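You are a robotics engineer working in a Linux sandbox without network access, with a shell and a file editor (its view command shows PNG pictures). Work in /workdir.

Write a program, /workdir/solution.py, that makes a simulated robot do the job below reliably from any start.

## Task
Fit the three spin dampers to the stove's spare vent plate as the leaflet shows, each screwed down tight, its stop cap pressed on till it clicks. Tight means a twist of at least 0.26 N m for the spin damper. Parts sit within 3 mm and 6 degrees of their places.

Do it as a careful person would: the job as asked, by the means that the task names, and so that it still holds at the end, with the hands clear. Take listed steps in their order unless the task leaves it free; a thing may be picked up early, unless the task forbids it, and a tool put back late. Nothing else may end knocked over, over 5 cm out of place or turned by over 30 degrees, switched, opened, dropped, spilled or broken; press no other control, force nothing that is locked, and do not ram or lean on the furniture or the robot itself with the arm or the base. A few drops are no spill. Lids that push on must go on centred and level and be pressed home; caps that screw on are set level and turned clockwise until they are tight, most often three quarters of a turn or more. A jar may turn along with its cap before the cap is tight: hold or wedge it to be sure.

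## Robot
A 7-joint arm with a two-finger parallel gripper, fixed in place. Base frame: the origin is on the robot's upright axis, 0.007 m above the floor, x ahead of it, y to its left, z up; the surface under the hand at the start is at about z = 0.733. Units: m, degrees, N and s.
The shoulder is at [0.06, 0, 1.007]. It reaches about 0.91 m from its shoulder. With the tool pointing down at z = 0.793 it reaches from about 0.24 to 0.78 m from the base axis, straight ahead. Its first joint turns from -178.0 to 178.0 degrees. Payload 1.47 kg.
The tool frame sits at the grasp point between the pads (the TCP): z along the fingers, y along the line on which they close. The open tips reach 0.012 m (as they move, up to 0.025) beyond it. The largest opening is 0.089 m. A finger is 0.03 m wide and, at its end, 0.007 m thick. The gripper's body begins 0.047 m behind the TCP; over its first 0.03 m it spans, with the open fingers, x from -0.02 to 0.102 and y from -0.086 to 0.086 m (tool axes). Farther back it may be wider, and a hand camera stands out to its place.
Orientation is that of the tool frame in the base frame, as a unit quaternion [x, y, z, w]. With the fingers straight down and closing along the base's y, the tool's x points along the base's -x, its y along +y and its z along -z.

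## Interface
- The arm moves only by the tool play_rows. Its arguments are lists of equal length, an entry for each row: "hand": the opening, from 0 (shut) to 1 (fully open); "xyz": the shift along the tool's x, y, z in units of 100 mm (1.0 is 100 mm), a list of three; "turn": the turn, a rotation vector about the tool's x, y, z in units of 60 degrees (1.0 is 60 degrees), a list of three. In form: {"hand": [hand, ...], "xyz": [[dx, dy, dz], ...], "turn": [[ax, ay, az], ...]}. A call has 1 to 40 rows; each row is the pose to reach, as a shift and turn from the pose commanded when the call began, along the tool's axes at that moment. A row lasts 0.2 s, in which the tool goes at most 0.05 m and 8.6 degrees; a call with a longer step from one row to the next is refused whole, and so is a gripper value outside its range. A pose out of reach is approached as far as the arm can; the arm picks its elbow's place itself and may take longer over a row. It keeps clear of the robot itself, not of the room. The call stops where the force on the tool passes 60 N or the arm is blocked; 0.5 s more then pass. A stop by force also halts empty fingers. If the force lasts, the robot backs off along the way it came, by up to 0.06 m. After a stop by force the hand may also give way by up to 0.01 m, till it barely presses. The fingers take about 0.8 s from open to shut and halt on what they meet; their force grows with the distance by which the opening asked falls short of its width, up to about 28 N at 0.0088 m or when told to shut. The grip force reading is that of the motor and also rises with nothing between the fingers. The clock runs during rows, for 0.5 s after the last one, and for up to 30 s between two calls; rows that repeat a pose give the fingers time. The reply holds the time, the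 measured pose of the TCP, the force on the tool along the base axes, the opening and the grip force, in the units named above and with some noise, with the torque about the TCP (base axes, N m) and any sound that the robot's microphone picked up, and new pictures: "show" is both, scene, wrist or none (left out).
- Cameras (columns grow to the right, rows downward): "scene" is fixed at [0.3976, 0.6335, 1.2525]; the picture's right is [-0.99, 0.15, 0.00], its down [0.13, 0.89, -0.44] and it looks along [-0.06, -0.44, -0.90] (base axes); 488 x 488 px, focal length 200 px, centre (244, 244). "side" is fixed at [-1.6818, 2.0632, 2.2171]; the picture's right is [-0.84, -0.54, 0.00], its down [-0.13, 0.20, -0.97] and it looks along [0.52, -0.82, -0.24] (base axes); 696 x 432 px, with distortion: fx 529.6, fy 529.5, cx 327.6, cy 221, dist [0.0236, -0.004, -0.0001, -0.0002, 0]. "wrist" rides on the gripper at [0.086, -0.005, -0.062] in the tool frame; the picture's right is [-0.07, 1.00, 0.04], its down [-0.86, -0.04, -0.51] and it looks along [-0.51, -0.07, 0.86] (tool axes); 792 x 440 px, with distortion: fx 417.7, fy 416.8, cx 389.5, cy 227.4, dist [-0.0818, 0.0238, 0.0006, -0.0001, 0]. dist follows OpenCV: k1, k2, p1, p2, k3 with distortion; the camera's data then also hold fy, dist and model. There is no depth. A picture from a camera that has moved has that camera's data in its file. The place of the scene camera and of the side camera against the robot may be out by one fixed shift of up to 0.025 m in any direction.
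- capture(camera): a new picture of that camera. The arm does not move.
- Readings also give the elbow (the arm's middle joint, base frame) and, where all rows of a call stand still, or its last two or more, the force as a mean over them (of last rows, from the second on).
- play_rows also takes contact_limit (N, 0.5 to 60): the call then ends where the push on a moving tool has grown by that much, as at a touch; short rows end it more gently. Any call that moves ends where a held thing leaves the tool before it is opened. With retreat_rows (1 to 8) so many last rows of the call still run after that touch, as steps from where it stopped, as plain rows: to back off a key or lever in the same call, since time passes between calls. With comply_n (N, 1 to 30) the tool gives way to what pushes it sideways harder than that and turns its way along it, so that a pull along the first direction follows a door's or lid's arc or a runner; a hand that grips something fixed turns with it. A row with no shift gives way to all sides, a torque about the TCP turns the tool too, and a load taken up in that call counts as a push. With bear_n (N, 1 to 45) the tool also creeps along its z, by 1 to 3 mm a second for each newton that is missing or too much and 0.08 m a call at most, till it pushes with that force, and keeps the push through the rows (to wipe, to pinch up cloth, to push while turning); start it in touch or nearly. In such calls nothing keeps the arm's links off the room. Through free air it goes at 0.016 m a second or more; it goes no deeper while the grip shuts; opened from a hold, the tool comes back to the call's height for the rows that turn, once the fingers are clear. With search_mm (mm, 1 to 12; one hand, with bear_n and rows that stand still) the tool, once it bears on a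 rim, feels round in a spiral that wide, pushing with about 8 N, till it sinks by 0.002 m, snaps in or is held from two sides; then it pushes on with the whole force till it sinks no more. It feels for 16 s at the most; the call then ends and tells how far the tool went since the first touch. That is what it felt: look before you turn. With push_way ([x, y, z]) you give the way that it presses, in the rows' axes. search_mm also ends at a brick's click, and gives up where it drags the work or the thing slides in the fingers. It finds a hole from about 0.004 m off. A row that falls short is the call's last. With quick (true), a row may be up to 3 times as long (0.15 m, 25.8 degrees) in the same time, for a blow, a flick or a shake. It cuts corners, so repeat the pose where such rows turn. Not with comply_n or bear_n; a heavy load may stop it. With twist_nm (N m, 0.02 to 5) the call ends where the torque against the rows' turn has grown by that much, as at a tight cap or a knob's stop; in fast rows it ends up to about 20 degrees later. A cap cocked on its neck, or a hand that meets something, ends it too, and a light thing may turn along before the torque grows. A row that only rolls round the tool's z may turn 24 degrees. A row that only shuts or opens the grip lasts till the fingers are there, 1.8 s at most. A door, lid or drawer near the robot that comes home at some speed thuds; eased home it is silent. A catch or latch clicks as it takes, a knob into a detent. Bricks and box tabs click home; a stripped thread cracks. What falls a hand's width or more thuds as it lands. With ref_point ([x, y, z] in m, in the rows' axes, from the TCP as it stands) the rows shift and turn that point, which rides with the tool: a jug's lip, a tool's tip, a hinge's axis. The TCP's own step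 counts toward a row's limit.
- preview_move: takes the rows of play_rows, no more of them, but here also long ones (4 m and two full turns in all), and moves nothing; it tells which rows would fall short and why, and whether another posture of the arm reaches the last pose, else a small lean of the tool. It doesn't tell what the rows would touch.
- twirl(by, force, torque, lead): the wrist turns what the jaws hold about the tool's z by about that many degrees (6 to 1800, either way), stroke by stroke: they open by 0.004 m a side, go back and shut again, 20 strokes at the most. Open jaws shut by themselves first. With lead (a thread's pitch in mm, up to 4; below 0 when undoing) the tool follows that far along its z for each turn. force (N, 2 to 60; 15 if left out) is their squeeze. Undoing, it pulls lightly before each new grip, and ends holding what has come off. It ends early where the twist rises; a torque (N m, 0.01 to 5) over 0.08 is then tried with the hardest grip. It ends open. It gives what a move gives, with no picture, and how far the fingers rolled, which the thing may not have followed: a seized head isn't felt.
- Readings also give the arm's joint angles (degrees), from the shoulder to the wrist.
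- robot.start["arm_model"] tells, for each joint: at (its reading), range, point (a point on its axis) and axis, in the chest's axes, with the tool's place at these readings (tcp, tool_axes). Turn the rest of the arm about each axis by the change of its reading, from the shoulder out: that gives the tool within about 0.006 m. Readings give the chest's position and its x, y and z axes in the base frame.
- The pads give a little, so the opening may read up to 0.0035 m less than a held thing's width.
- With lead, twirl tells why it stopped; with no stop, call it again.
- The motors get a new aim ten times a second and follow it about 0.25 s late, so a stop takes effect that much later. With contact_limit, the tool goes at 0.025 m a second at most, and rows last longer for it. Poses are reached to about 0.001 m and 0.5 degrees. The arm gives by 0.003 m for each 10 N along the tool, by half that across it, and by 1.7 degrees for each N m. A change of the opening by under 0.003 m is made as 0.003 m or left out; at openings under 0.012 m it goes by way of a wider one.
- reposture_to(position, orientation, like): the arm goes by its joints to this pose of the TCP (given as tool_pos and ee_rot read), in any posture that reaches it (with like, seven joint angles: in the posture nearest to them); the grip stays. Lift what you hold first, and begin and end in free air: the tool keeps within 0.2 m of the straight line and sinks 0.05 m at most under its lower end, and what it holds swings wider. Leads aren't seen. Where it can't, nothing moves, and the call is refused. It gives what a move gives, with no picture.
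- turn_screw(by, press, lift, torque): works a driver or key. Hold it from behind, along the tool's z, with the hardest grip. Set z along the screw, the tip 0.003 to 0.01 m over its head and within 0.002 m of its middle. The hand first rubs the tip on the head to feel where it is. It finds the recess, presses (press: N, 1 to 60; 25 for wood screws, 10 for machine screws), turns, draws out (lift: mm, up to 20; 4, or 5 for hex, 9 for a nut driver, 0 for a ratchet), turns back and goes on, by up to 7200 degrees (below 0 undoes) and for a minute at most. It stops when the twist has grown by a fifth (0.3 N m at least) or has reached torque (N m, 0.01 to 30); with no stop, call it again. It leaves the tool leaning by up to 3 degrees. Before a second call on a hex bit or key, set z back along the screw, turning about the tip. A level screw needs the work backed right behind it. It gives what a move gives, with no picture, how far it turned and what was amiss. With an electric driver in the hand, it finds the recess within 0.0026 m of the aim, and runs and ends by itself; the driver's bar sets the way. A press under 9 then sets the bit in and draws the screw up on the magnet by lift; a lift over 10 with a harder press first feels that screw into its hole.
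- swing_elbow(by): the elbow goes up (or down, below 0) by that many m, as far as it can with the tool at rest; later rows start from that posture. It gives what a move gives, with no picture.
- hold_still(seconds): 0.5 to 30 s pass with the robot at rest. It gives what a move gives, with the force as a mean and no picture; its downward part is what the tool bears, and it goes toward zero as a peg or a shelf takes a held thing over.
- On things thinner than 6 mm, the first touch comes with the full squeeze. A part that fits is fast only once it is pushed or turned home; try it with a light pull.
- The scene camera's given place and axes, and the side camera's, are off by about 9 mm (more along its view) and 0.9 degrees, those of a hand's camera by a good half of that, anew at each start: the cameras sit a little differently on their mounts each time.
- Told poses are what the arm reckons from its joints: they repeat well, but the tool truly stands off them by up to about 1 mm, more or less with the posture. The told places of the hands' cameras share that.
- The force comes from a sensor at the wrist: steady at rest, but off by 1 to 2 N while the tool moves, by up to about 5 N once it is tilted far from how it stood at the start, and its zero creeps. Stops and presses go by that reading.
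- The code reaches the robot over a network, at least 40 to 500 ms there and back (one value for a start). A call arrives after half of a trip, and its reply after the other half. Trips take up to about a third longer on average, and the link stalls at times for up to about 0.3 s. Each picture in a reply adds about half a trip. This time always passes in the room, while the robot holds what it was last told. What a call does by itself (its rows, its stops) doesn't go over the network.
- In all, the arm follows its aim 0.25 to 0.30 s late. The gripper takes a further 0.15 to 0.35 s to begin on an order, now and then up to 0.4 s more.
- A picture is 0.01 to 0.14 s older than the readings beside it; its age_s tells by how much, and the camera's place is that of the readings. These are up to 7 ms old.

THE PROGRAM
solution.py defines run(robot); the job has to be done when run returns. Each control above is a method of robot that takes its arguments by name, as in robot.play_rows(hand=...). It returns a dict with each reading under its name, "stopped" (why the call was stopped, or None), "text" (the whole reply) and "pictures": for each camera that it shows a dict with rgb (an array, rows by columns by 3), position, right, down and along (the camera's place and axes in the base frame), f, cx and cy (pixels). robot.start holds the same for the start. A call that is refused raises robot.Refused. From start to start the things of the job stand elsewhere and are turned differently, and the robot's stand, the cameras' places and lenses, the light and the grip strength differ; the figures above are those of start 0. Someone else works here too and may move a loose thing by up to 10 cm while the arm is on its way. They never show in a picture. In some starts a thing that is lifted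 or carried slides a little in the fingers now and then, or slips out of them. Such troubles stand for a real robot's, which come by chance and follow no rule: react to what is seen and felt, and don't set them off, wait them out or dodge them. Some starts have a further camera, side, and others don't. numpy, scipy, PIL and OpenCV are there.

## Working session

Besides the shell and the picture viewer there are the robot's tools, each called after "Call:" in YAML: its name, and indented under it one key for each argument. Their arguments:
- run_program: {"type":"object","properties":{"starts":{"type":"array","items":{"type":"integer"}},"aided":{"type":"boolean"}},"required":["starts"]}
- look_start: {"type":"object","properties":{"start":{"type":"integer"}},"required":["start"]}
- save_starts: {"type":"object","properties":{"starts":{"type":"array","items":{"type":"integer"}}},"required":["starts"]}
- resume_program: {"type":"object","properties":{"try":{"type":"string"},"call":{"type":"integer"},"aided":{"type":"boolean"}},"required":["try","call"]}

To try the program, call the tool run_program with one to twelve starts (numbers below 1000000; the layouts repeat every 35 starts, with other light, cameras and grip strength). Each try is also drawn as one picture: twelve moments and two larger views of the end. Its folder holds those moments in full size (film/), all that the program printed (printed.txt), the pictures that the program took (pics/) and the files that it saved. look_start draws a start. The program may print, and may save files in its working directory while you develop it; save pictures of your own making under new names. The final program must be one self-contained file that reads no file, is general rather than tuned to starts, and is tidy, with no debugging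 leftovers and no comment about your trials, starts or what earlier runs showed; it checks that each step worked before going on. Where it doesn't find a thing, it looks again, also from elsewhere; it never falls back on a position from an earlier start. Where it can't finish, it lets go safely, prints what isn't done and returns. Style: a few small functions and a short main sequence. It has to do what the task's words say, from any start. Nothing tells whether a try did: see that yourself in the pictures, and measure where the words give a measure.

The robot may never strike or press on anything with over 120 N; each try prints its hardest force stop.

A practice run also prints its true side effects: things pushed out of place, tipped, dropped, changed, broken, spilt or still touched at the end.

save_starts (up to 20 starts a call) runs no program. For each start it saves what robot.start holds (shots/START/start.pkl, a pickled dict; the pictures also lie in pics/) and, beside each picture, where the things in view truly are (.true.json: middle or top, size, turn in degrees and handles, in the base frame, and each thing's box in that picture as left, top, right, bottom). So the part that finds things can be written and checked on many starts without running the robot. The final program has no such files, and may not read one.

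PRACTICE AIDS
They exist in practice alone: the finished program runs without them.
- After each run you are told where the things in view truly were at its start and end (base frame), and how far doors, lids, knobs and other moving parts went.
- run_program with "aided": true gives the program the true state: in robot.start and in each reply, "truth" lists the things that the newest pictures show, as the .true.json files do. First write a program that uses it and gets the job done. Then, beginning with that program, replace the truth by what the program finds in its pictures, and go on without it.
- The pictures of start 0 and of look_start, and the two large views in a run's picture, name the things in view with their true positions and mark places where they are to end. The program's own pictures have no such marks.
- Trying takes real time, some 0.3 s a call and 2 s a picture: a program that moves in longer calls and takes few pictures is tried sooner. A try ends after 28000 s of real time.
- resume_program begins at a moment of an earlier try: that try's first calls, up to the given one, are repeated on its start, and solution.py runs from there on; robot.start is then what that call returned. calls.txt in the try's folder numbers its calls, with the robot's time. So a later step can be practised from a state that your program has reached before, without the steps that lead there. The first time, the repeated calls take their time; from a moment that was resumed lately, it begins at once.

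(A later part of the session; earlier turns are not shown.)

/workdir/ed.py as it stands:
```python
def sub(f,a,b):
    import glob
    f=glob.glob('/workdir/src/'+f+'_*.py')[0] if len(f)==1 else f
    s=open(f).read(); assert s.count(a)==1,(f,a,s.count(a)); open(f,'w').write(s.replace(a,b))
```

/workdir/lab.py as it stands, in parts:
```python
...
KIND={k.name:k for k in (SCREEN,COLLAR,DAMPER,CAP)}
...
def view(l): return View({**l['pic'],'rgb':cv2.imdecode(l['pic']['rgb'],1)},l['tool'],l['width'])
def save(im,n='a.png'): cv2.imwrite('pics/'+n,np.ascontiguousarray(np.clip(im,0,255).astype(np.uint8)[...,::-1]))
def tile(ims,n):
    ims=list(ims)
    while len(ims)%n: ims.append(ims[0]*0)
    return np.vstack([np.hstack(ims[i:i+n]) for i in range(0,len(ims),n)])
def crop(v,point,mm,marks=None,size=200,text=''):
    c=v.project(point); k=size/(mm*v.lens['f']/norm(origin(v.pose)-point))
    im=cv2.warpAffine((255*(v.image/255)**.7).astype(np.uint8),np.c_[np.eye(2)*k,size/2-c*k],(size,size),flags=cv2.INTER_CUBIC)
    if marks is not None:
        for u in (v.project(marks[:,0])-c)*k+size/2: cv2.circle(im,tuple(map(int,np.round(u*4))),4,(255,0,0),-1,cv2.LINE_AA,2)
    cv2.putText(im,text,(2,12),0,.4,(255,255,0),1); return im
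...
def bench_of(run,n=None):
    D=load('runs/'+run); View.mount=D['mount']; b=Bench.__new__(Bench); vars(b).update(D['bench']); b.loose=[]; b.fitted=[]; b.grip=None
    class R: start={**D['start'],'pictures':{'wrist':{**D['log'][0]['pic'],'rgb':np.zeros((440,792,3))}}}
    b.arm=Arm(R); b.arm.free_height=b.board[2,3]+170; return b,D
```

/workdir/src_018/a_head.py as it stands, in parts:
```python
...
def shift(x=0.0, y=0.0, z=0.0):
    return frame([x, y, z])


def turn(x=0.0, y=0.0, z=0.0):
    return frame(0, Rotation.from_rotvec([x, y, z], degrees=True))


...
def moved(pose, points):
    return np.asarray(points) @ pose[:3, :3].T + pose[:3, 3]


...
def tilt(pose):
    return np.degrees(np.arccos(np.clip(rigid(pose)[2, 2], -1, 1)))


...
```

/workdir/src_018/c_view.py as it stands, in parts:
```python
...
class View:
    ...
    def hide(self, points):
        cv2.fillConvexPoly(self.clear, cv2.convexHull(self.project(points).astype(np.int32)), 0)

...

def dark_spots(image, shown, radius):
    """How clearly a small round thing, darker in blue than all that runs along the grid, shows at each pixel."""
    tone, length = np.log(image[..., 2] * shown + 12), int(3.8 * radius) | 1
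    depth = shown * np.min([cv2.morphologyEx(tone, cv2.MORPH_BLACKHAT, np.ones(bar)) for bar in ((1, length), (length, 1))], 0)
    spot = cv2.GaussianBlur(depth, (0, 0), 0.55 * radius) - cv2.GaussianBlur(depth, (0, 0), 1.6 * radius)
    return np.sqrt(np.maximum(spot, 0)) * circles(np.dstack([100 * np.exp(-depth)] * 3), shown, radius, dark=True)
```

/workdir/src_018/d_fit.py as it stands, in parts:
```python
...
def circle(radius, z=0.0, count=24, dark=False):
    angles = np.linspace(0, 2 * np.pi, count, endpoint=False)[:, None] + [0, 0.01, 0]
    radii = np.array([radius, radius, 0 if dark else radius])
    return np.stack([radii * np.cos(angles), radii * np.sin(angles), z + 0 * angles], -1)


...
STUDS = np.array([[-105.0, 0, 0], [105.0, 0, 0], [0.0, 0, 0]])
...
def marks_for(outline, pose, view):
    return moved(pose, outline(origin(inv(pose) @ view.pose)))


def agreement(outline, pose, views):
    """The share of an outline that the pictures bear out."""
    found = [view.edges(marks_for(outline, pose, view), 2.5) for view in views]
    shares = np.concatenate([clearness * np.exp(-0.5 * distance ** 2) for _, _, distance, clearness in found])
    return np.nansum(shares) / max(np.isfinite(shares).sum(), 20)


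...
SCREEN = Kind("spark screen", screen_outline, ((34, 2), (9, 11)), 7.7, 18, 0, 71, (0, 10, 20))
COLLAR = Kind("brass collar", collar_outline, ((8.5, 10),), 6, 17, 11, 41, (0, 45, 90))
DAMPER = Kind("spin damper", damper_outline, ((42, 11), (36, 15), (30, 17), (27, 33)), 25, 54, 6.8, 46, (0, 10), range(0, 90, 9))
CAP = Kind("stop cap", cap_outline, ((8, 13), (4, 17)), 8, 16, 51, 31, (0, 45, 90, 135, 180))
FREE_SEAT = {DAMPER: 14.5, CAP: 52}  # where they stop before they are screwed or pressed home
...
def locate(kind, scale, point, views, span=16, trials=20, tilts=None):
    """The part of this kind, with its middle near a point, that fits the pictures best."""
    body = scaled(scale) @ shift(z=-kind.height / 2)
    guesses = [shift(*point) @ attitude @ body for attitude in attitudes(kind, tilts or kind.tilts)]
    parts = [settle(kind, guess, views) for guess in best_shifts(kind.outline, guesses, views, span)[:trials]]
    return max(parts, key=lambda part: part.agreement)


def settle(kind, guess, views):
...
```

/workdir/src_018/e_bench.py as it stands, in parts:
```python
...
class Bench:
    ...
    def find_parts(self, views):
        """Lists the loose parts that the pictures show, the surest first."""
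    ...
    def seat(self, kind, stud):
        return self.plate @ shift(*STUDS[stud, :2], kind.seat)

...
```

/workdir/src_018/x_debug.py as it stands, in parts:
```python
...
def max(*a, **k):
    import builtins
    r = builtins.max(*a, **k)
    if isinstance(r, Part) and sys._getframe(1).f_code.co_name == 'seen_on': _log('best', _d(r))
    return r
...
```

View /workdir/pics/a.png

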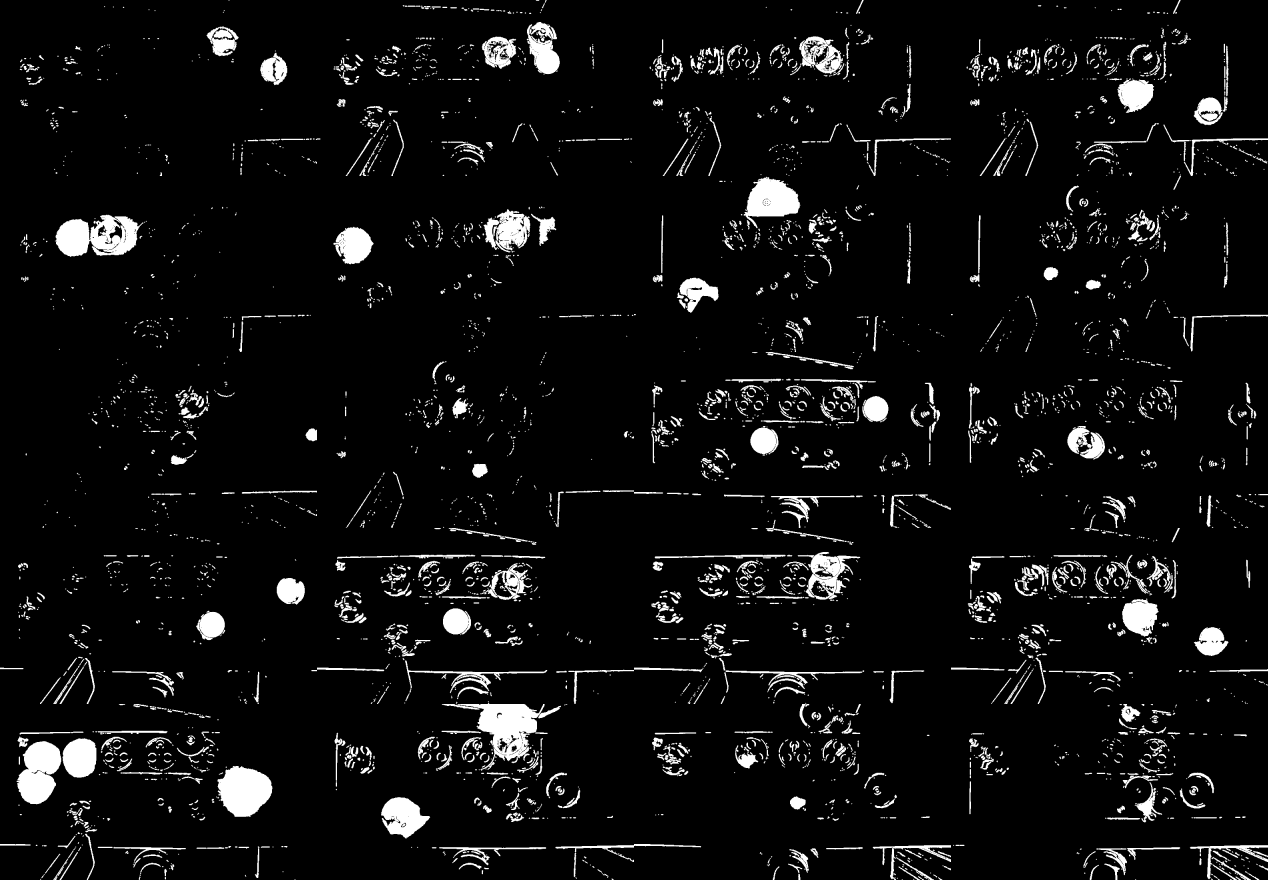

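```bash
cd /workdir && python - <<'E'
from ed import sub
sub('d',"np.vstack([circle(34, 0.5, 72), circle(4.25)])","np.vstack([circle(34, 0.5, 60), circle(4.25, 0, 36)])")
E
cat > t_drop2.py <<'E'
exec(open('lab.py').read())
import sys
ims=[]; rng=np.random.default_rng(0)
for run in ('018_start2','018_start24','018_start26'):
    b,D=bench_of(run); L=D['log']
    for j,l in enumerate(L):
        if 'dropped' not in l: continue
        T=l['dropped']; kind=KIND[T['name']]; c=np.multiply(T['centre'],1000)
        if kind.name.split()[1] not in sys.argv: continue
        vs=[view(x) for x in L[j-2:j+1]]; p=c+rng.uniform(-1,1,3)*[15,15,20]
        t=time.time(); a=locate(kind,b.scale,p,vs,28); t1=time.time()
        z=locate(kind,b.scale,p,vs,28,tilts=(*range(30,166,15),180)); t2=time.time()
        print(run[4:],l['n'],kind.name,'tilt',T['tilt'],'| usual q%.2f t%.0f'%(a.agreement,tilt(a.pose)),a.middle-c,'| all q%.2f t%.0f'%(z.agreement,tilt(z.pose)),z.middle-c,'%.0f %.0f s'%(t1-t,t2-t1))
        if T['tilt']>20: ims+=[crop(v,c,110 if not kind.small else 50,marks_for(kind.outline,z.pose,v),text=f"{l['n']} {z.agreement:.2f}") for v in vs]
save(tile(ims,6))
E
time python t_drop2.py screen cap
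```

```text
start2 104 spark screen tilt 0 | usual q0.88 t0 [-0.2 -0.2  0.1] | all q0.63 t180 [-0.3 -0.1 -9.3] 1 2 s
start2 142 spark screen tilt 0 | usual q0.92 t0 [-0.2 -0.   0.7] | all q0.59 t167 [-1.3 -0.3  0.6] 1 2 s
start2 180 spark screen tilt 0 | usual q0.69 t1 [0.3 0.3 1.6] | all q0.69 t180 [ 0.3  0.5 -8. ] 1 2 s
start2 220 spark screen tilt 180 | usual q0.54 t0 [-0.1  0.4 10.2] | all q0.91 t180 [-0.   0.5  0.4] 1 2 s
start2 376 stop cap tilt 90 | usual q0.80 t91 [-0.4 -0.1 -0.1] | all q0.81 t91 [-0.4 -0.1 -0.1] 1 1 s
start2 415 stop cap tilt 88 | usual q0.75 t88 [ 0.7 -0.1  0.8] | all q0.75 t88 [ 0.7 -0.1  0.8] 1 1 s
start2 455 stop cap tilt 88 | usual q0.47 t48 [-10.  -17.1  -7.1] | all q0.50 t57 [ -9.8 -16.8  -7.7] 1 1 s
start24 82 spark screen tilt 0 | usual q0.86 t1 [-0.9  0.1  0.1] | all q0.60 t169 [ 0.1 -0.2 -0.1] 1 2 s
start24 118 spark screen tilt 0 | usual q0.87 t0 [-0.2  0.5  0.1] | all q0.70 t179 [-0.3  0.5 -8.7] 1 2 s
start24 173 spark screen tilt 0 | usual q0.86 t1 [-0.5  0.7  0.2] | all q0.57 t168 [0.5 0.6 0. ] 1 2 s
start24 209 spark screen tilt 0 | usual q0.90 t0 [-0.4  0.9  0.5] | all q0.74 t179 [-0.4  0.9 -8.3] 1 2 s
start24 245 spark screen tilt 8 | usual q0.88 t8 [-0.4  0.2  0.3] | all q0.61 t163 [ 0.5 -0.3  0.1] 1 2 s
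start24 283 spark screen tilt 180 | usual q0.50 t1 [-0.1  1.3  9.4] | all q0.86 t179 [-0.2  1.1  0.1] 1 2 s
start24 412 stop cap tilt 135 | usual q0.62 t133 [-0.3  0.6  0.7] | all q0.62 t133 [-0.3  0.6  0.7] 1 2 s
start24 450 stop cap tilt 95 | usual q0.50 t94 [-2.1  3.4 -1.9] | all q0.49 t97 [-2.   3.3 -1.6] 1 2 s
start26 85 spark screen tilt 10 | usual q0.83 t9 [-0.9 -0.1  0. ] | all q0.50 t24 [ 0.4 -1.8 -0.6] 1 3 s
start26 135 spark screen tilt 0 | usual q0.84 t0 [-0.3 -0.3 -0.3] | all q0.53 t167 [ 0.8  0.  -0.3] 1 3 s
start26 173 spark screen tilt 5 | usual q0.87 t5 [-1.  -0.3 -0.1] | all q0.73 t175 [-0.4  0.4 -9.4] 1 3 s
start26 211 spark screen tilt 0 | usual q0.81 t1 [-0.9 -0.3 -0.4] | all q0.67 t179 [-0.9 -0.4 -9.9] 1 3 s
start26 251 spark screen tilt 0 | usual q0.87 t1 [-0.7 -0.6 -0. ] | all q0.71 t179 [-0.8 -0.6 -9.5] 1 3 s
start26 289 spark screen tilt 167 | usual q0.36 t9 [-1.3 -1.1  0.2] | all q0.84 t167 [-0.7 -0.1 -0.1] 1 2 s
start26 426 stop cap tilt 0 | usual q0.66 t1 [-0.7 -0.1  0. ] | all q0.54 t179 [-0.7 -0.  -4.2] 1 2 s
real	1m8.057s
user	1m8.039s
sys	0m0.168s
```

View /workdir/pics/a.png

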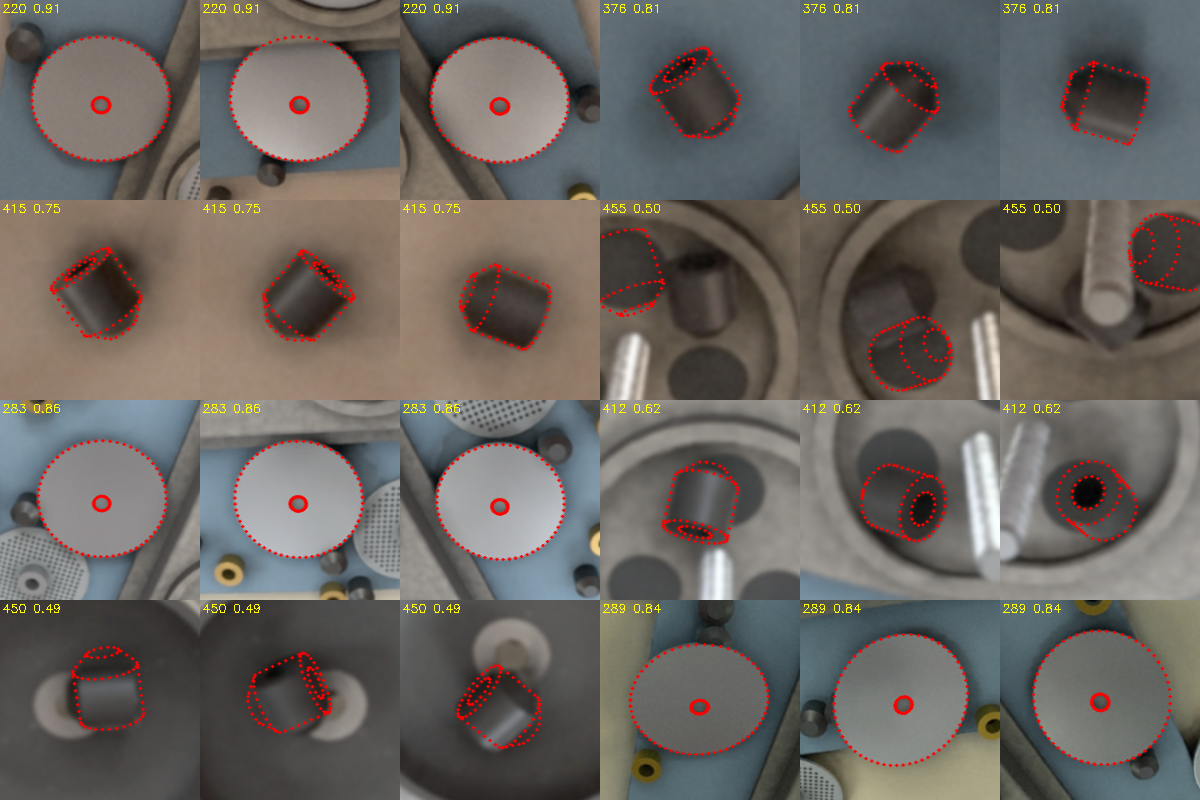

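```bash
cd /workdir && cat t_bench.py; python lg.py 017; grep -n -A13 "plate \[" runs/017_start33/log.txt | head -60 | cut -c1-150
```

```text
exec(open('lab.py').read())
def bench_for(p,D):
    plate,s=cal(p); b=Bench.__new__(Bench); b.plate=plate@S(s); b.scale=s; b.loose=[]; b.fitted=[]
    class R: start={**D['start'],'pictures':{'wrist':{**D['log'][0]['pic'],'rgb':np.zeros((440,792,3))}}}
    b.arm=Arm(R); V=[view(l) for l in D['log'][6:9]]
    b.board,b.board_half=find_board(facing_away(rigid(b.plate@shift(z=-26)))@shift(y=-50),V)
    b.table_edge=find_table_edge(b.board,b.board_half,V); b.grey=yellowness(origin(b.plate),40,V); b.arm.free_height=b.board[2,3]+170
    return b,V
if __name__=='__main__':
  for p in SETS:
    D=load(p); t0=time.time(); b,V=bench_for(p,D); b.find_parts(V)
    true=[Part(KIND[n],P,q) for _,n,P,q in pickle.load(open(p+'/parts.pkl','rb'))]
    err=[min([norm((t.middle-f.middle)[:2]) for f in b.loose if f.kind is t.kind]+[999]) for t in true]
    print(p[-2:],'edge',round(moved(inv(b.board),origin(b.table_edge))[1]+b.board_half[1]),len(b.loose),[(t.kind.name,round(e)) for t,e in zip(true,err) if e>4],[(f.kind.name,moved(inv(b.plate),f.middle),round(f.agreement,2)) for f in b.loose if min(norm((t.middle-f.middle)[:2]) for t in true)>8],round(time.time()-t0))
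start1 729 search; 760 lean85; 770 !robot refused a move (it found no way th; 770 !robot refused a move (it found no way th; 771 thud; 790 lean85; 800 !robot refused a move (it found no way th; 800 !robot refused a move (it found no way th; 801 thud; 820 !there is no room to grip a stop cap; 841 !there is no room to grip a stop cap; 862 !there is no room to grip a stop cap; 883 !there is no room to grip a stop cap; 904 !there is no room to grip a stop cap; 925 !there is no room to grip a stop cap
start8 210 lean90; 220 !robot refused a move (it found no way th; 220 !robot refused a move (it found no way th; 221 thud; 240 !there is no room to grip a brass collar; 261 !there is no room to grip a brass collar; 282 !there is no room to grip a brass collar; 303 !there is no room to grip a brass collar; 324 !there is no room to grip a brass collar; 345 !there is no room to grip a brass collar; 366 !there is no room to grip a brass collar
start9 120 !part slipped out of fingers; 149 !a spark screen is not where it seemed to be; 178 !a spark screen is not where it seemed to be; 207 !a spark screen is not where it seemed to be; 236 !a spark screen is not where it seemed to be; 265 !a spark screen is not where it seemed to be; 294 !a spark screen is not where it seemed to be; 323 !a spark screen is not where it seemed to be
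start15 208 lean85; 218 !robot refused a move (it found no way th; 218 !robot refused a move (it found no way th; 219 thud; 238 !there is no room to grip a brass collar; 259 !there is no room to grip a brass collar; 280 lean95; 303 lean85; 508 !spin damper has been moved
start24 51 !part slipped out of fingers; 182 lean15
start33 79 !spark screen has been moved; 234 lean85; 244 !robot refused a move (it found no way th; 244 !robot refused a move (it found no way th; 245 thud; 553 lean15; 718 search; 752 !there is no room to grip a stop cap; 780 !hand met something on its way; 808 !hand met something on its way; 829 !there is no room to grip a stop cap; 857 !hand met something on its way; 878 !there is no room to grip a stop cap; 899 !there is no room to grip a stop cap
20:  33   45   plate [450.7 384.7 788.3] s 1.047 mount [ 2.3  0.9 -9.9] [([0.45, 0.385, 0.806], -51.0)]
21-  33   45   . screen@[485.3 157.3 767.2] t0 q0.90 err[0.3 0.3 1.2] tt0
22-  33   45   . screen@[651.8 154.5 767.3] t1 q0.90 err[-0.2 -0.5  1.3] tt0
23-  33   45   . screen@[569.3  84.5 767.3] t0 q0.88 err[ 0.3 -0.5  1.3] tt0
24-  33   45   . damper@[281.5 576.2 776.8] t1 q0.70 err[ 0.5  0.2 -1.2] tt0
25-  33   45   . damper@[142.4 518.5 777.3] t1 q0.71 err[ 0.4 -0.5 -0.7] tt0
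26-  33   45   . damper@[171.6 693.3 772.2] t7 q0.74 err[-0.4  0.3 -0.8] tt8
27-  33   45   . collar@[427.8 241.8 766.4] t1 q0.92 err[ 0.8 -0.2  0.4] tt0
28-  33   45   . collar@[203.6 553.4 765.7] t2 q0.79
29-  33   45   . cap@[280.3 300.8 759.1] t135 q0.76 err[ 0.3 -0.2  0.1] tt135
30-  33   45   . cap@[362.  255.8 770. ] t1 q0.79 err[ 0.  -0.2 -0. ] tt0
31-  33   45   . cap@[317.9 257.7 758.9] t1 q0.77 err[-0.1 -0.3  0.9] tt0
32-  33   45   . collar@[239.3 356.1 752.2] t40 q0.54 err[ 1.3 -0.9 -5.8] tt90
33-  33   45 >fit  spark screen 0
--
109:  93  150     plate [450.7 384.7 788.3] s 1.047 mount [ 2.3  0.9 -9.9] [([0.45, 0.385, 0.806], -51.0)]
110-  93  150     . screen@[579.2 187.6 767.4] t0 q0.91 err[ 0.2 -0.4  1.4] tt0
111-  93  150     . screen@[569.3  84.5 767.3] t1 q0.88 err[ 0.3 -0.5  1.3] tt0
112-  93  150     . damper@[281.5 576.  777.3] t1 q0.70 err[ 0.5 -0.  -0.7] tt0
113-  93  150     . damper@[142.5 518.4 777.6] t0 q0.73 err[ 0.5 -0.6 -0.4] tt0
114-  93  150     . damper@[171.7 693.1 772.5] t8 q0.75 err[-0.3  0.1 -0.5] tt8
115-  93  150     . collar@[427.8 241.9 766.5] t1 q0.93 err[ 0.8 -0.1  0.5] tt0
116-  93  150     . collar@[203.9 553.1 766.1] t2 q0.83
117-  93  150     . cap@[280.3 300.9 759.4] t134 q0.76 err[ 0.3 -0.1  0.4] tt135
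118-  93  150     . cap@[362.  256.  770.2] t1 q0.80 err[ 0.  -0.   0.2] tt0
119-  93  150     . cap@[318.  257.8 759.1] t1 q0.78 err[-0.  -0.2  1.1] tt0
120-  93  150     . collar@[238.7 356.1 753.9] t89 q0.68 err[ 0.7 -0.9 -4.1] tt90
121-  93  150  >measure  screen@[569.3  84.5 767.3] t1 q0.88 err[ 0.3 -0.5  1.3] tt0
122-  94  163   ~ repo  [569.5  85.1 953.5] j7 1 F [0.  0.4 0.7] Tz -0.01 w 88.4
--
335: 257  448     plate [450.7 384.7 788.3] s 1.047 mount [ 2.3  0.9 -9.9] [([0.451, 0.385, 0.806], -51.0)]
336- 257  448     . damper@[281.3 575.8 777.4] t1 q0.70 err[ 0.3 -0.2 -0.6] tt0
337- 257  448     . damper@[142.5 518.3 777.8] t0 q0.74 err[ 0.5 -0.7 -0.2] tt0
338- 257  448     . damper@[171.6 692.9 772.5] t8 q0.75 err[-0.4 -0.1 -0.5] tt8
339- 257  448     . collar@[268.9 240.9 755.6] t1 q0.84 err[ 0.9 -0.1  0.6] tt0
340- 257  448     . cap@[361.9 255.8 770.1] t1 q0.80 err[-0.1 -0.2  0.1] tt0
341- 257  448     . cap@[327.8 266.4 767.8] t7 q0.57 err[ 7.8 -4.6  9.8] tt90
342- 257  448  >measure  collar@[268.9 240.9 755.6] t1 q0.84 err[ 0.9 -0.1  0.6] tt0
343- 258  460   ~ repo  [269.8 240.7 953.7] j7 -110 F [0.1 0.1 0.2] Tz -0.01 w 88.8
344- 259  462   ~ play  [269.2 240.3 881. ] j7 -110 F [0.1 0.2 0.2] Tz -0.01 w 88.8
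345- 261  465   ~ repo  [269.2 240.5 881. ] j7 -1 F [0.1 0.3 0.4] Tz -0.02 w 88.8
346- 263  468   ~ repo  [269.3 240.5 881.1] j7 108 F [0.3 0.4 0.2] Tz -0.02 w 88.8
347- 264  468   <locate collar@[268.7 241.  755. ] t0 q0.89 err[0.7 0.  0. ] tt0
348- 264  468  <measure collar@[268.7 241.  755. ] t0 q0.89 err[0.7 0.  0. ] tt0
--
908: 766 1591     plate [452.3 385.  788.3] s 1.047 mount [ 2.3  0.9 -9.9] [([0.452, 0.385, 0.806], -51.0)]
909- 766 1591     . cap@[326.4 268.5 760.1] t3 q0.56 err[ 6.4 -2.5  2.1] tt90
910- 766 1591  >measure  cap@[326.4 268.5 760.1] t3 q0.56 err[ 6.4 -2.5  2.1] tt90
911- 767 1601   ~ repo  [326.1 268.7 953. ] j7 -110 F [-0.3  0.3  0.4] Tz -0.02 w 88.8
912- 768 1602   ~ play  [326.3 268.2 884.9] j7 -110 F [-0.3  0.   0.3] Tz 0.0 w 88.8
913- 770 1605   ~ repo  [326.2 268.3 885.1] j7 -0 F [-0.3  0.   0.4] Tz 0.0 w 88.8
914- 772 1609   ~ repo  [326.1 268.2 884.8] j7 109 F [-0.3  0.1  0.4] Tz -0.01 w 88.8
915- 773 1609   <locate cap@[319.8 253.3 758.6] t1 q0.74 err[-0.2  0.3  0.6] tt0
916- 773 1609  <measure cap@[319.8 253.3 758.6] t1 q0.74 err[-0.2  0.3  0.6] tt0
917- 773 1609  <choose_grip grip lean0 slant1 roll1 held[ 0.  -0.  29.4] open31
918- 773 1609  >pick  grip lean0 slant1 roll1 held[ 0.  -0.  29.4] open31
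919- 774 1612   ~ play  [326.1 268.2 884.8] j7 109 F [-0.2  0.   0.3] Tz -0.02 w 30.9
920- 775 1613   ~ play  [326.1 268.2 932.1] j7 109 F [-0.3 -0.1  0.1] Tz -0.01 w 30.9
921- 776 1616   ~ repo  [319.3 252.1 932. ] j7 1 F [-0.2  0.1  0.4] Tz -0.02 w 30.9
--
```

```bash
cd /workdir && cat >> lab.py <<'E'
def wide_groups(L):
    G=[]
    for i,l in enumerate(L):
        if 'wide_views' not in l['tag']: continue
        if G and G[-1][-1]==i-1 and len(G[-1])<5: G[-1].append(i)
        else: G.append([i])
    return G
def truths(ls):
    T=[]
    for l in ls:
        for t in l['truth']:
            if t['name'] in KIND and not any(t['name']==u['name'] and norm(np.subtract(t['centre'],u['centre']))<.004 for u in T): T.append(t)
    return T
def on_stud(b,t):
    d=norm(moved(inv(b.plate),np.multiply(t['centre'],1000))[:2]-STUDS[:,:2],axis=1); return int(d.argmin()) if d.min()<4 else None
E
cat > t_surv2.py <<'E'
exec(open('lab.py').read())
import sys
if os.environ.get('BAR'): exec(open('src/c_view.py').read().split('def dark_spots')[1].join(['def dark_spots','']).replace('3.8',os.environ['BAR']))
for run in sorted(sum((glob.glob('runs/'+r+'*') for r in sys.argv[2:]),[])):
    run=run[5:]; b,D=bench_of(run); L=D['log']; seen=[]
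    for g in wide_groups(L):
        T=truths([L[i] for i in g]); key=sorted(tuple(np.round(t['centre'],2)) for t in T)
        if key in seen or len(seen)>=int(sys.argv[1]): continue
        seen.append(key); b.plate=next(l['plate'] for l in L[g[-1]+1:]+L[::-1] if l['plate'] is not None)
        b.fitted=[(KIND[t['name']],on_stud(b,t)) for t in T if on_stud(b,t) is not None]; T=[t for t in T if on_stud(b,t) is None]
        for k in (SCREEN,COLLAR):
            if any(f[0] is DAMPER for f in b.fitted): b.fitted=[f for f in b.fitted if f[0] is not k]+[(k,i) for i in range(3)]
        b.find_parts([view(L[i]) for i in g]); C=lambda t:np.multiply(t['centre'],1000)
        miss=[(t['name'].split()[1],t['tilt'],round(e)) for t in T for e in [min([norm((C(t)-f.middle)[:2]) for f in b.loose if f.kind.name==t['name']]+[999])] if e>4]
        false=[(f.kind.name.split()[1],np.round(moved(inv(b.board),f.middle)).tolist(),round(f.agreement,2)) for f in b.loose if min([norm((C(t)-f.middle)[:2]) for t in T if f.kind.name==t['name']]+[999])>8]
        print(run,L[g[0]]['n'],len(T),'miss',miss,'false',false,'low',{k.name.split()[1]:round(min([f.agreement for f in b.loose if f.kind is k]+[9]),2) for k in KIND.values() if any(f.kind is k for f in b.loose)} if len(seen)==1 else '',flush=True)
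E
(BAR=3.8 python t_surv2.py 3 016 017 > /tmp/a.txt 2>&1 & BAR=5.5 python t_surv2.py 3 016 017 > /tmp/b.txt 2>&1; wait); sed 's/np.float64//g' /tmp/a.txt; echo; diff <(cut -d'{' -f1 /tmp/a.txt) <(cut -d'{' -f1 /tmp/b.txt) | grep '^>' | sed 's/np.float64//g'
```

```text
016_start2 25 12 miss [] false [] low {'screen': (0.86), 'collar': (0.76), 'damper': (0.68), 'cap': (0.79)}
016_start2 51 12 miss [] false [] low 
016_start26 25 12 miss [] false [] low {'screen': (0.85), 'collar': (0.92), 'damper': (0.69), 'cap': (0.82)}
016_start26 802 3 miss [] false [] low 
016_start26 848 3 miss [] false [] low 
017_start1 25 12 miss [] false [] low {'screen': (0.68), 'collar': (0.79), 'damper': (0.62), 'cap': (0.6)}
017_start1 775 1 miss [] false [] low 
017_start1 805 1 miss [] false [] low 
017_start15 25 12 miss [] false [] low {'screen': (0.82), 'collar': (0.8), 'damper': (0.65), 'cap': (0.69)}
017_start15 223 7 miss [] false [] low 
017_start15 514 5 miss [] false [] low 
017_start24 25 12 miss [] false [] low {'screen': (0.76), 'collar': (0.83), 'damper': (0.65), 'cap': (0.76)}
017_start24 57 12 miss [] false [] low 
017_start33 25 12 miss [] false [] low {'screen': (0.88), 'collar': (0.55), 'damper': (0.7), 'cap': (0.76)}
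017_start33 85 11 miss [] false [] low 
017_start33 249 7 miss [('cap', 90, 9), ('cap', 0, 15)] false [('cap', [23.0, -118.0, 6.0], (0.56))] low 
017_start8 25 12 miss [] false [] low {'screen': (0.78), 'collar': (0.69), 'damper': (0.62), 'cap': (0.62)}
017_start8 225 7 miss [] false [] low 
017_start9 25 12 miss [] false [] low {'screen': (0.75), 'collar': (0.75), 'damper': (0.68), 'cap': (0.8)}
017_start9 126 10 miss [('screen', 65, 227), ('damper', 0, 131)] false [('screen', [-199.0, 65.0, 8.0], (0.52))] low 

> 017_start33 249 7 miss [('cap', 90, 9)] false [('cap', [23.0, -118.0, 6.0], (0.56))] low 
```

```bash
cd /workdir && grep -h "best" runs/017_*/log.txt | awk '{k=$4; sub(/@.*/,"",k); for(i=1;i<=NF;i++) if($i ~ /^q0/) q[k]=q[k]" "substr($i,3)} END{for(k in q) print k, q[k]}'; grep -h -B1 -A3 "left the tool" runs/01[678]_*/log.txt | cut -c1-230 | head -40
```

```text
cap  .71 .65 .73 .72 .75 .73 .71 .69 .74 .72 .68 .69 .71 .70 .69 .69 .72 .74
screen  .65 .68 .67 .64 .66 .62 .41 .66 .64 .64 .67 .68 .69 .70 .68 .70 .69 .73 .41 .42 .40 .40 .40 .42 .42
damper  .49 .55 .54 .55 .53 .53 .56 .55 .55 .59 .56 .55 .51 .53 .54 .56 .55 .56 .53 .54 .54 .59 .55 .59
collar  .62 .68 .68 .68 .69 .65 .63 .64 .64 .70 .63 .66 .68 .70
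  50   84   ~ play  [674.  205.7 915.6] j7 5 F [-0.4  0.  -0.7] Tz 0.0 w 16.8
  51   86   ~ repo  [651.1 258.1 916.1] j7 14 F [-2.1  5.2 -0.4] Tz 0.01 w 0.0 stopped: the held thing left the tool; the commanded pose is now the measured one
  51   86   !!SETBACK thread_on the part slipped out of the fingers
  51   86  >recover 
  52   87   ~ play  [655.5 247.4 915.8] j7 14 F [-0.2  0.   0.3] Tz 0.0 w 27.9
--
 119  203   ~ repo  [464.6 448.5 914.7] j7 -74 F [-0.4  0.5 -0.3] Tz -0.01 w 16.0
 120  205   ~ play  [464.8 448.  869.9] j7 -74 F [0.  0.4 0. ] Tz -0.01 w 0.0 stopped in row 3: the held thing left the tool; the commanded pose is now the measured one
 120  205   !!SETBACK thread_on the part slipped out of the fingers
 120  205  >recover 
 121  206   ~ play  [464.9 448.  869.8] j7 -74 F [-0.1  0.4  0.5] Tz 0.0 w 28.0
--
  61   89  ~ play  [673.  270.1 780. ] j7 88 F [-0.3 -0.4  0.2] Tz 0.0 w 19.1
  62   90  ~ play  [672.6 269.8 805.9] j7 88 F [ 0.2 -0.3 -0.1] Tz -0.01 w 0.0 stopped in row 5: the held thing left the tool; the commanded pose is now the measured one
  62   90  !!SETBACK pick the part slipped out of the fingers
  62   90 >recover 
  63   92  ~ play  [672.4 269.8 806.2] j7 88 F [ 0.1 -0.2 -0.4] Tz 0.0 w 28.1
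--
 132  199  ~ play  [426.8 358.  774.6] j7 40 F [ 0.1 -0.3  0. ] Tz 0.0 w 18.1
 133  201  ~ play  [426.9 358.3 807.7] j7 40 F [-0.1 -0.4  0. ] Tz 0.0 w 0.0 stopped in row 6: the held thing left the tool; the commanded pose is now the measured one
 133  201  !!SETBACK pick the part slipped out of the fingers
 133  201 >recover 
 134  202  ~ play  [426.7 358.2 807.6] j7 40 F [ 0.  -0.2  0. ] Tz 0.0 w 27.9
```

```bash
cd /workdir && cat > t_seen.py <<'E'
exec(open('lab.py').read())
import sys
R={}
def best(b,kind,stud,views):
    lifts = np.arange(0, FREE_SEAT.get(kind, kind.seat) - kind.seat + 1, 2)
    guesses = [b.seat(kind, stud) @ shift(z=lift) @ turn(z=spin) for lift in lifts for spin in kind.spins]
    guesses=sorted(guesses,key=lambda g:-agreement(kind.outline,g,views))[:6]
    part = max((settle(kind, guess, views) for guess in guesses), key=lambda part: part.agreement)
    return part, moved(inv(b.seat(kind, stud)), part.middle) - [0, 0, kind.height / 2]
ORDER=[SCREEN,COLLAR,DAMPER,CAP]
for run in sorted(sum((glob.glob('runs/'+r) for r in sys.argv[1:]),[])):
    run=run[5:]; b,D=bench_of(run); L=D['log']
    calls=[(int(l.split()[0]),KIND[' '.join(l.split()[3:5])],int(l.split()[5])) for l in open('runs/'+run+'/log.txt') if '>seen_on' in l]
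    for k,(n,kind,stud) in enumerate(calls):
        ls=[l for l in L if l['n']>n][:3]; b.plate=ls[0]['plate']; vs=[view(l) for l in ls]
        if os.environ.get('HIDE'):
            for v in vs: v.hide(moved(b.plate@shift(*STUDS[stud]),np.vstack([circle(5,z)[:,0] for z in (min(50,kind.seat+kind.height),60)]))) if kind is not CAP else 0
        p,off=best(b,kind,stud,vs); second=k and calls[k-1][1:]==(kind,stud)
        R.setdefault(kind.name+(' 2nd' if second else ''),[]).append((p.agreement,norm(off[:2]),off[2],tilt(p.pose)))
        if kind is not CAP and (second or kind is not DAMPER):
            nx=ORDER[ORDER.index(kind)+1]; p,off=best(b,nx,stud,vs); R.setdefault(nx.name+' absent',[]).append((p.agreement,norm(off[:2]),off[2],tilt(p.pose)))
np.set_printoptions(precision=2)
for k,v in sorted(R.items()): print(k,len(v),*np.percentile(v,[0,50,100],axis=0).T)
E
time (python t_seen.py '016_*' 017_start1 017_start8 > /tmp/a.txt 2>&1 & python t_seen.py 017_start15 017_start24 017_start33 > /tmp/b.txt 2>&1; wait); cat /tmp/a.txt; echo; cat /tmp/b.txt
```

```text
brass collar 11 [0.62 0.68 0.7 ] [0.12 0.28 0.78] [-0.66 -0.2   0.01] [0.51 1.57 3.65]
brass collar absent 12 [0.33 0.4  0.46] [0.6  2.03 3.28] [-1.18  1.27  2.4 ] [ 5.46 14.15 24.48]
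spark screen 12 [0.64 0.67 0.7 ] [0.1  0.43 0.8 ] [0.38 0.52 1.02] [0.43 0.6  0.82]
spin damper 9 [0.49 0.56 0.61] [0.02 0.43 1.1 ] [5.19 7.02 7.6 ] [0.63 1.12 1.26]
spin damper 2nd 9 [0.53 0.58 0.59] [0.18 0.23 0.62] [-1.36 -1.02 -0.69] [0.42 1.04 1.28]
spin damper absent 11 [0.41 0.43 0.46] [0.03 0.27 1.1 ] [-2.81 -1.32  0.07] [0.62 4.   7.82]
stop cap 8 [0.3  0.72 0.74] [0.14 0.25 1.22] [-1.97  0.99  2.09] [0.32 0.96 7.13]
stop cap 2nd 12 [0.29 0.71 0.73] [0.24 0.37 1.08] [-1.38  0.06  1.18] [0.2  1.06 4.19]
stop cap absent 9 [0.24 0.28 0.36] [0.42 0.71 0.95] [1.26 1.69 2.76] [2.03 4.31 7.9 ]

brass collar 9 [0.63 0.65 0.69] [0.11 0.42 0.75] [-0.91 -0.46  0.21] [0.43 1.59 4.27]
brass collar absent 10 [0.25 0.4  0.46] [0.64 2.21 2.91] [-2.62  1.33  2.54] [10.82 15.82 22.71]
spark screen 9 [0.41 0.65 0.69] [0.16 0.72 1.9 ] [0.51 0.69 2.8 ] [0.17 1.05 2.98]
spark screen 2nd 1 [0.66 0.66 0.66] [0.75 0.75 0.75] [0.47 0.47 0.47] [1.39 1.39 1.39]
spin damper 9 [0.44 0.55 0.56] [0.17 0.33 0.7 ] [4.84 6.19 7.73] [0.23 0.79 1.76]
spin damper 2nd 9 [0.52 0.56 0.59] [0.14 0.38 0.99] [-2.01 -1.13 -0.91] [0.2  1.01 2.13]
spin damper absent 9 [0.39 0.43 0.48] [0.21 0.47 1.41] [-3.05 -2.   -0.75] [2.74 4.7  6.34]
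stop cap 7 [0.68 0.71 0.76] [0.12 0.15 0.41] [0.63 0.86 1.29] [0.18 0.69 1.33]
stop cap 2nd 7 [0.69 0.71 0.73] [0.33 0.64 2.92] [-0.81 -0.28  0.28] [0.27 0.72 1.18]
stop cap absent 9 [0.27 0.29 0.33] [0.45 0.84 1.47] [1.35 2.42 4.08] [3.01 6.35 8.79]
real	0m16.952s
user	0m31.837s
sys	0m0.212s
```

```bash
cd /workdir && cat > /tmp/t.py <<'E'
exec(open('t_seen.py').read().split('ORDER=')[0])
ims=[]
for run in ('017_start15','017_start1','017_start33'):
    b,D=bench_of(run); L=D['log']
    calls=[(int(l.split()[0]),KIND[' '.join(l.split()[3:5])],int(l.split()[5])) for l in open('runs/'+run+'/log.txt') if '>seen_on' in l]
    for n,kind,stud in [c for c in calls if c[1] is COLLAR][:1]+[c for c in calls if c[1] is DAMPER][:1]:
        ls=[l for l in L if l['n']>n][:3]; b.plate=ls[0]['plate']; vs=[view(l) for l in ls]
        p,off=best(b,DAMPER,stud,vs)
        ims+=[crop(v,p.middle,120,marks_for(DAMPER.outline,p.pose,v) if i else None,size=300,text='%.2f'%p.agreement) for i,v in enumerate(vs[:2])]
save(tile(ims,4))
E
python /tmp/t.py
```

```text
(no output)
```

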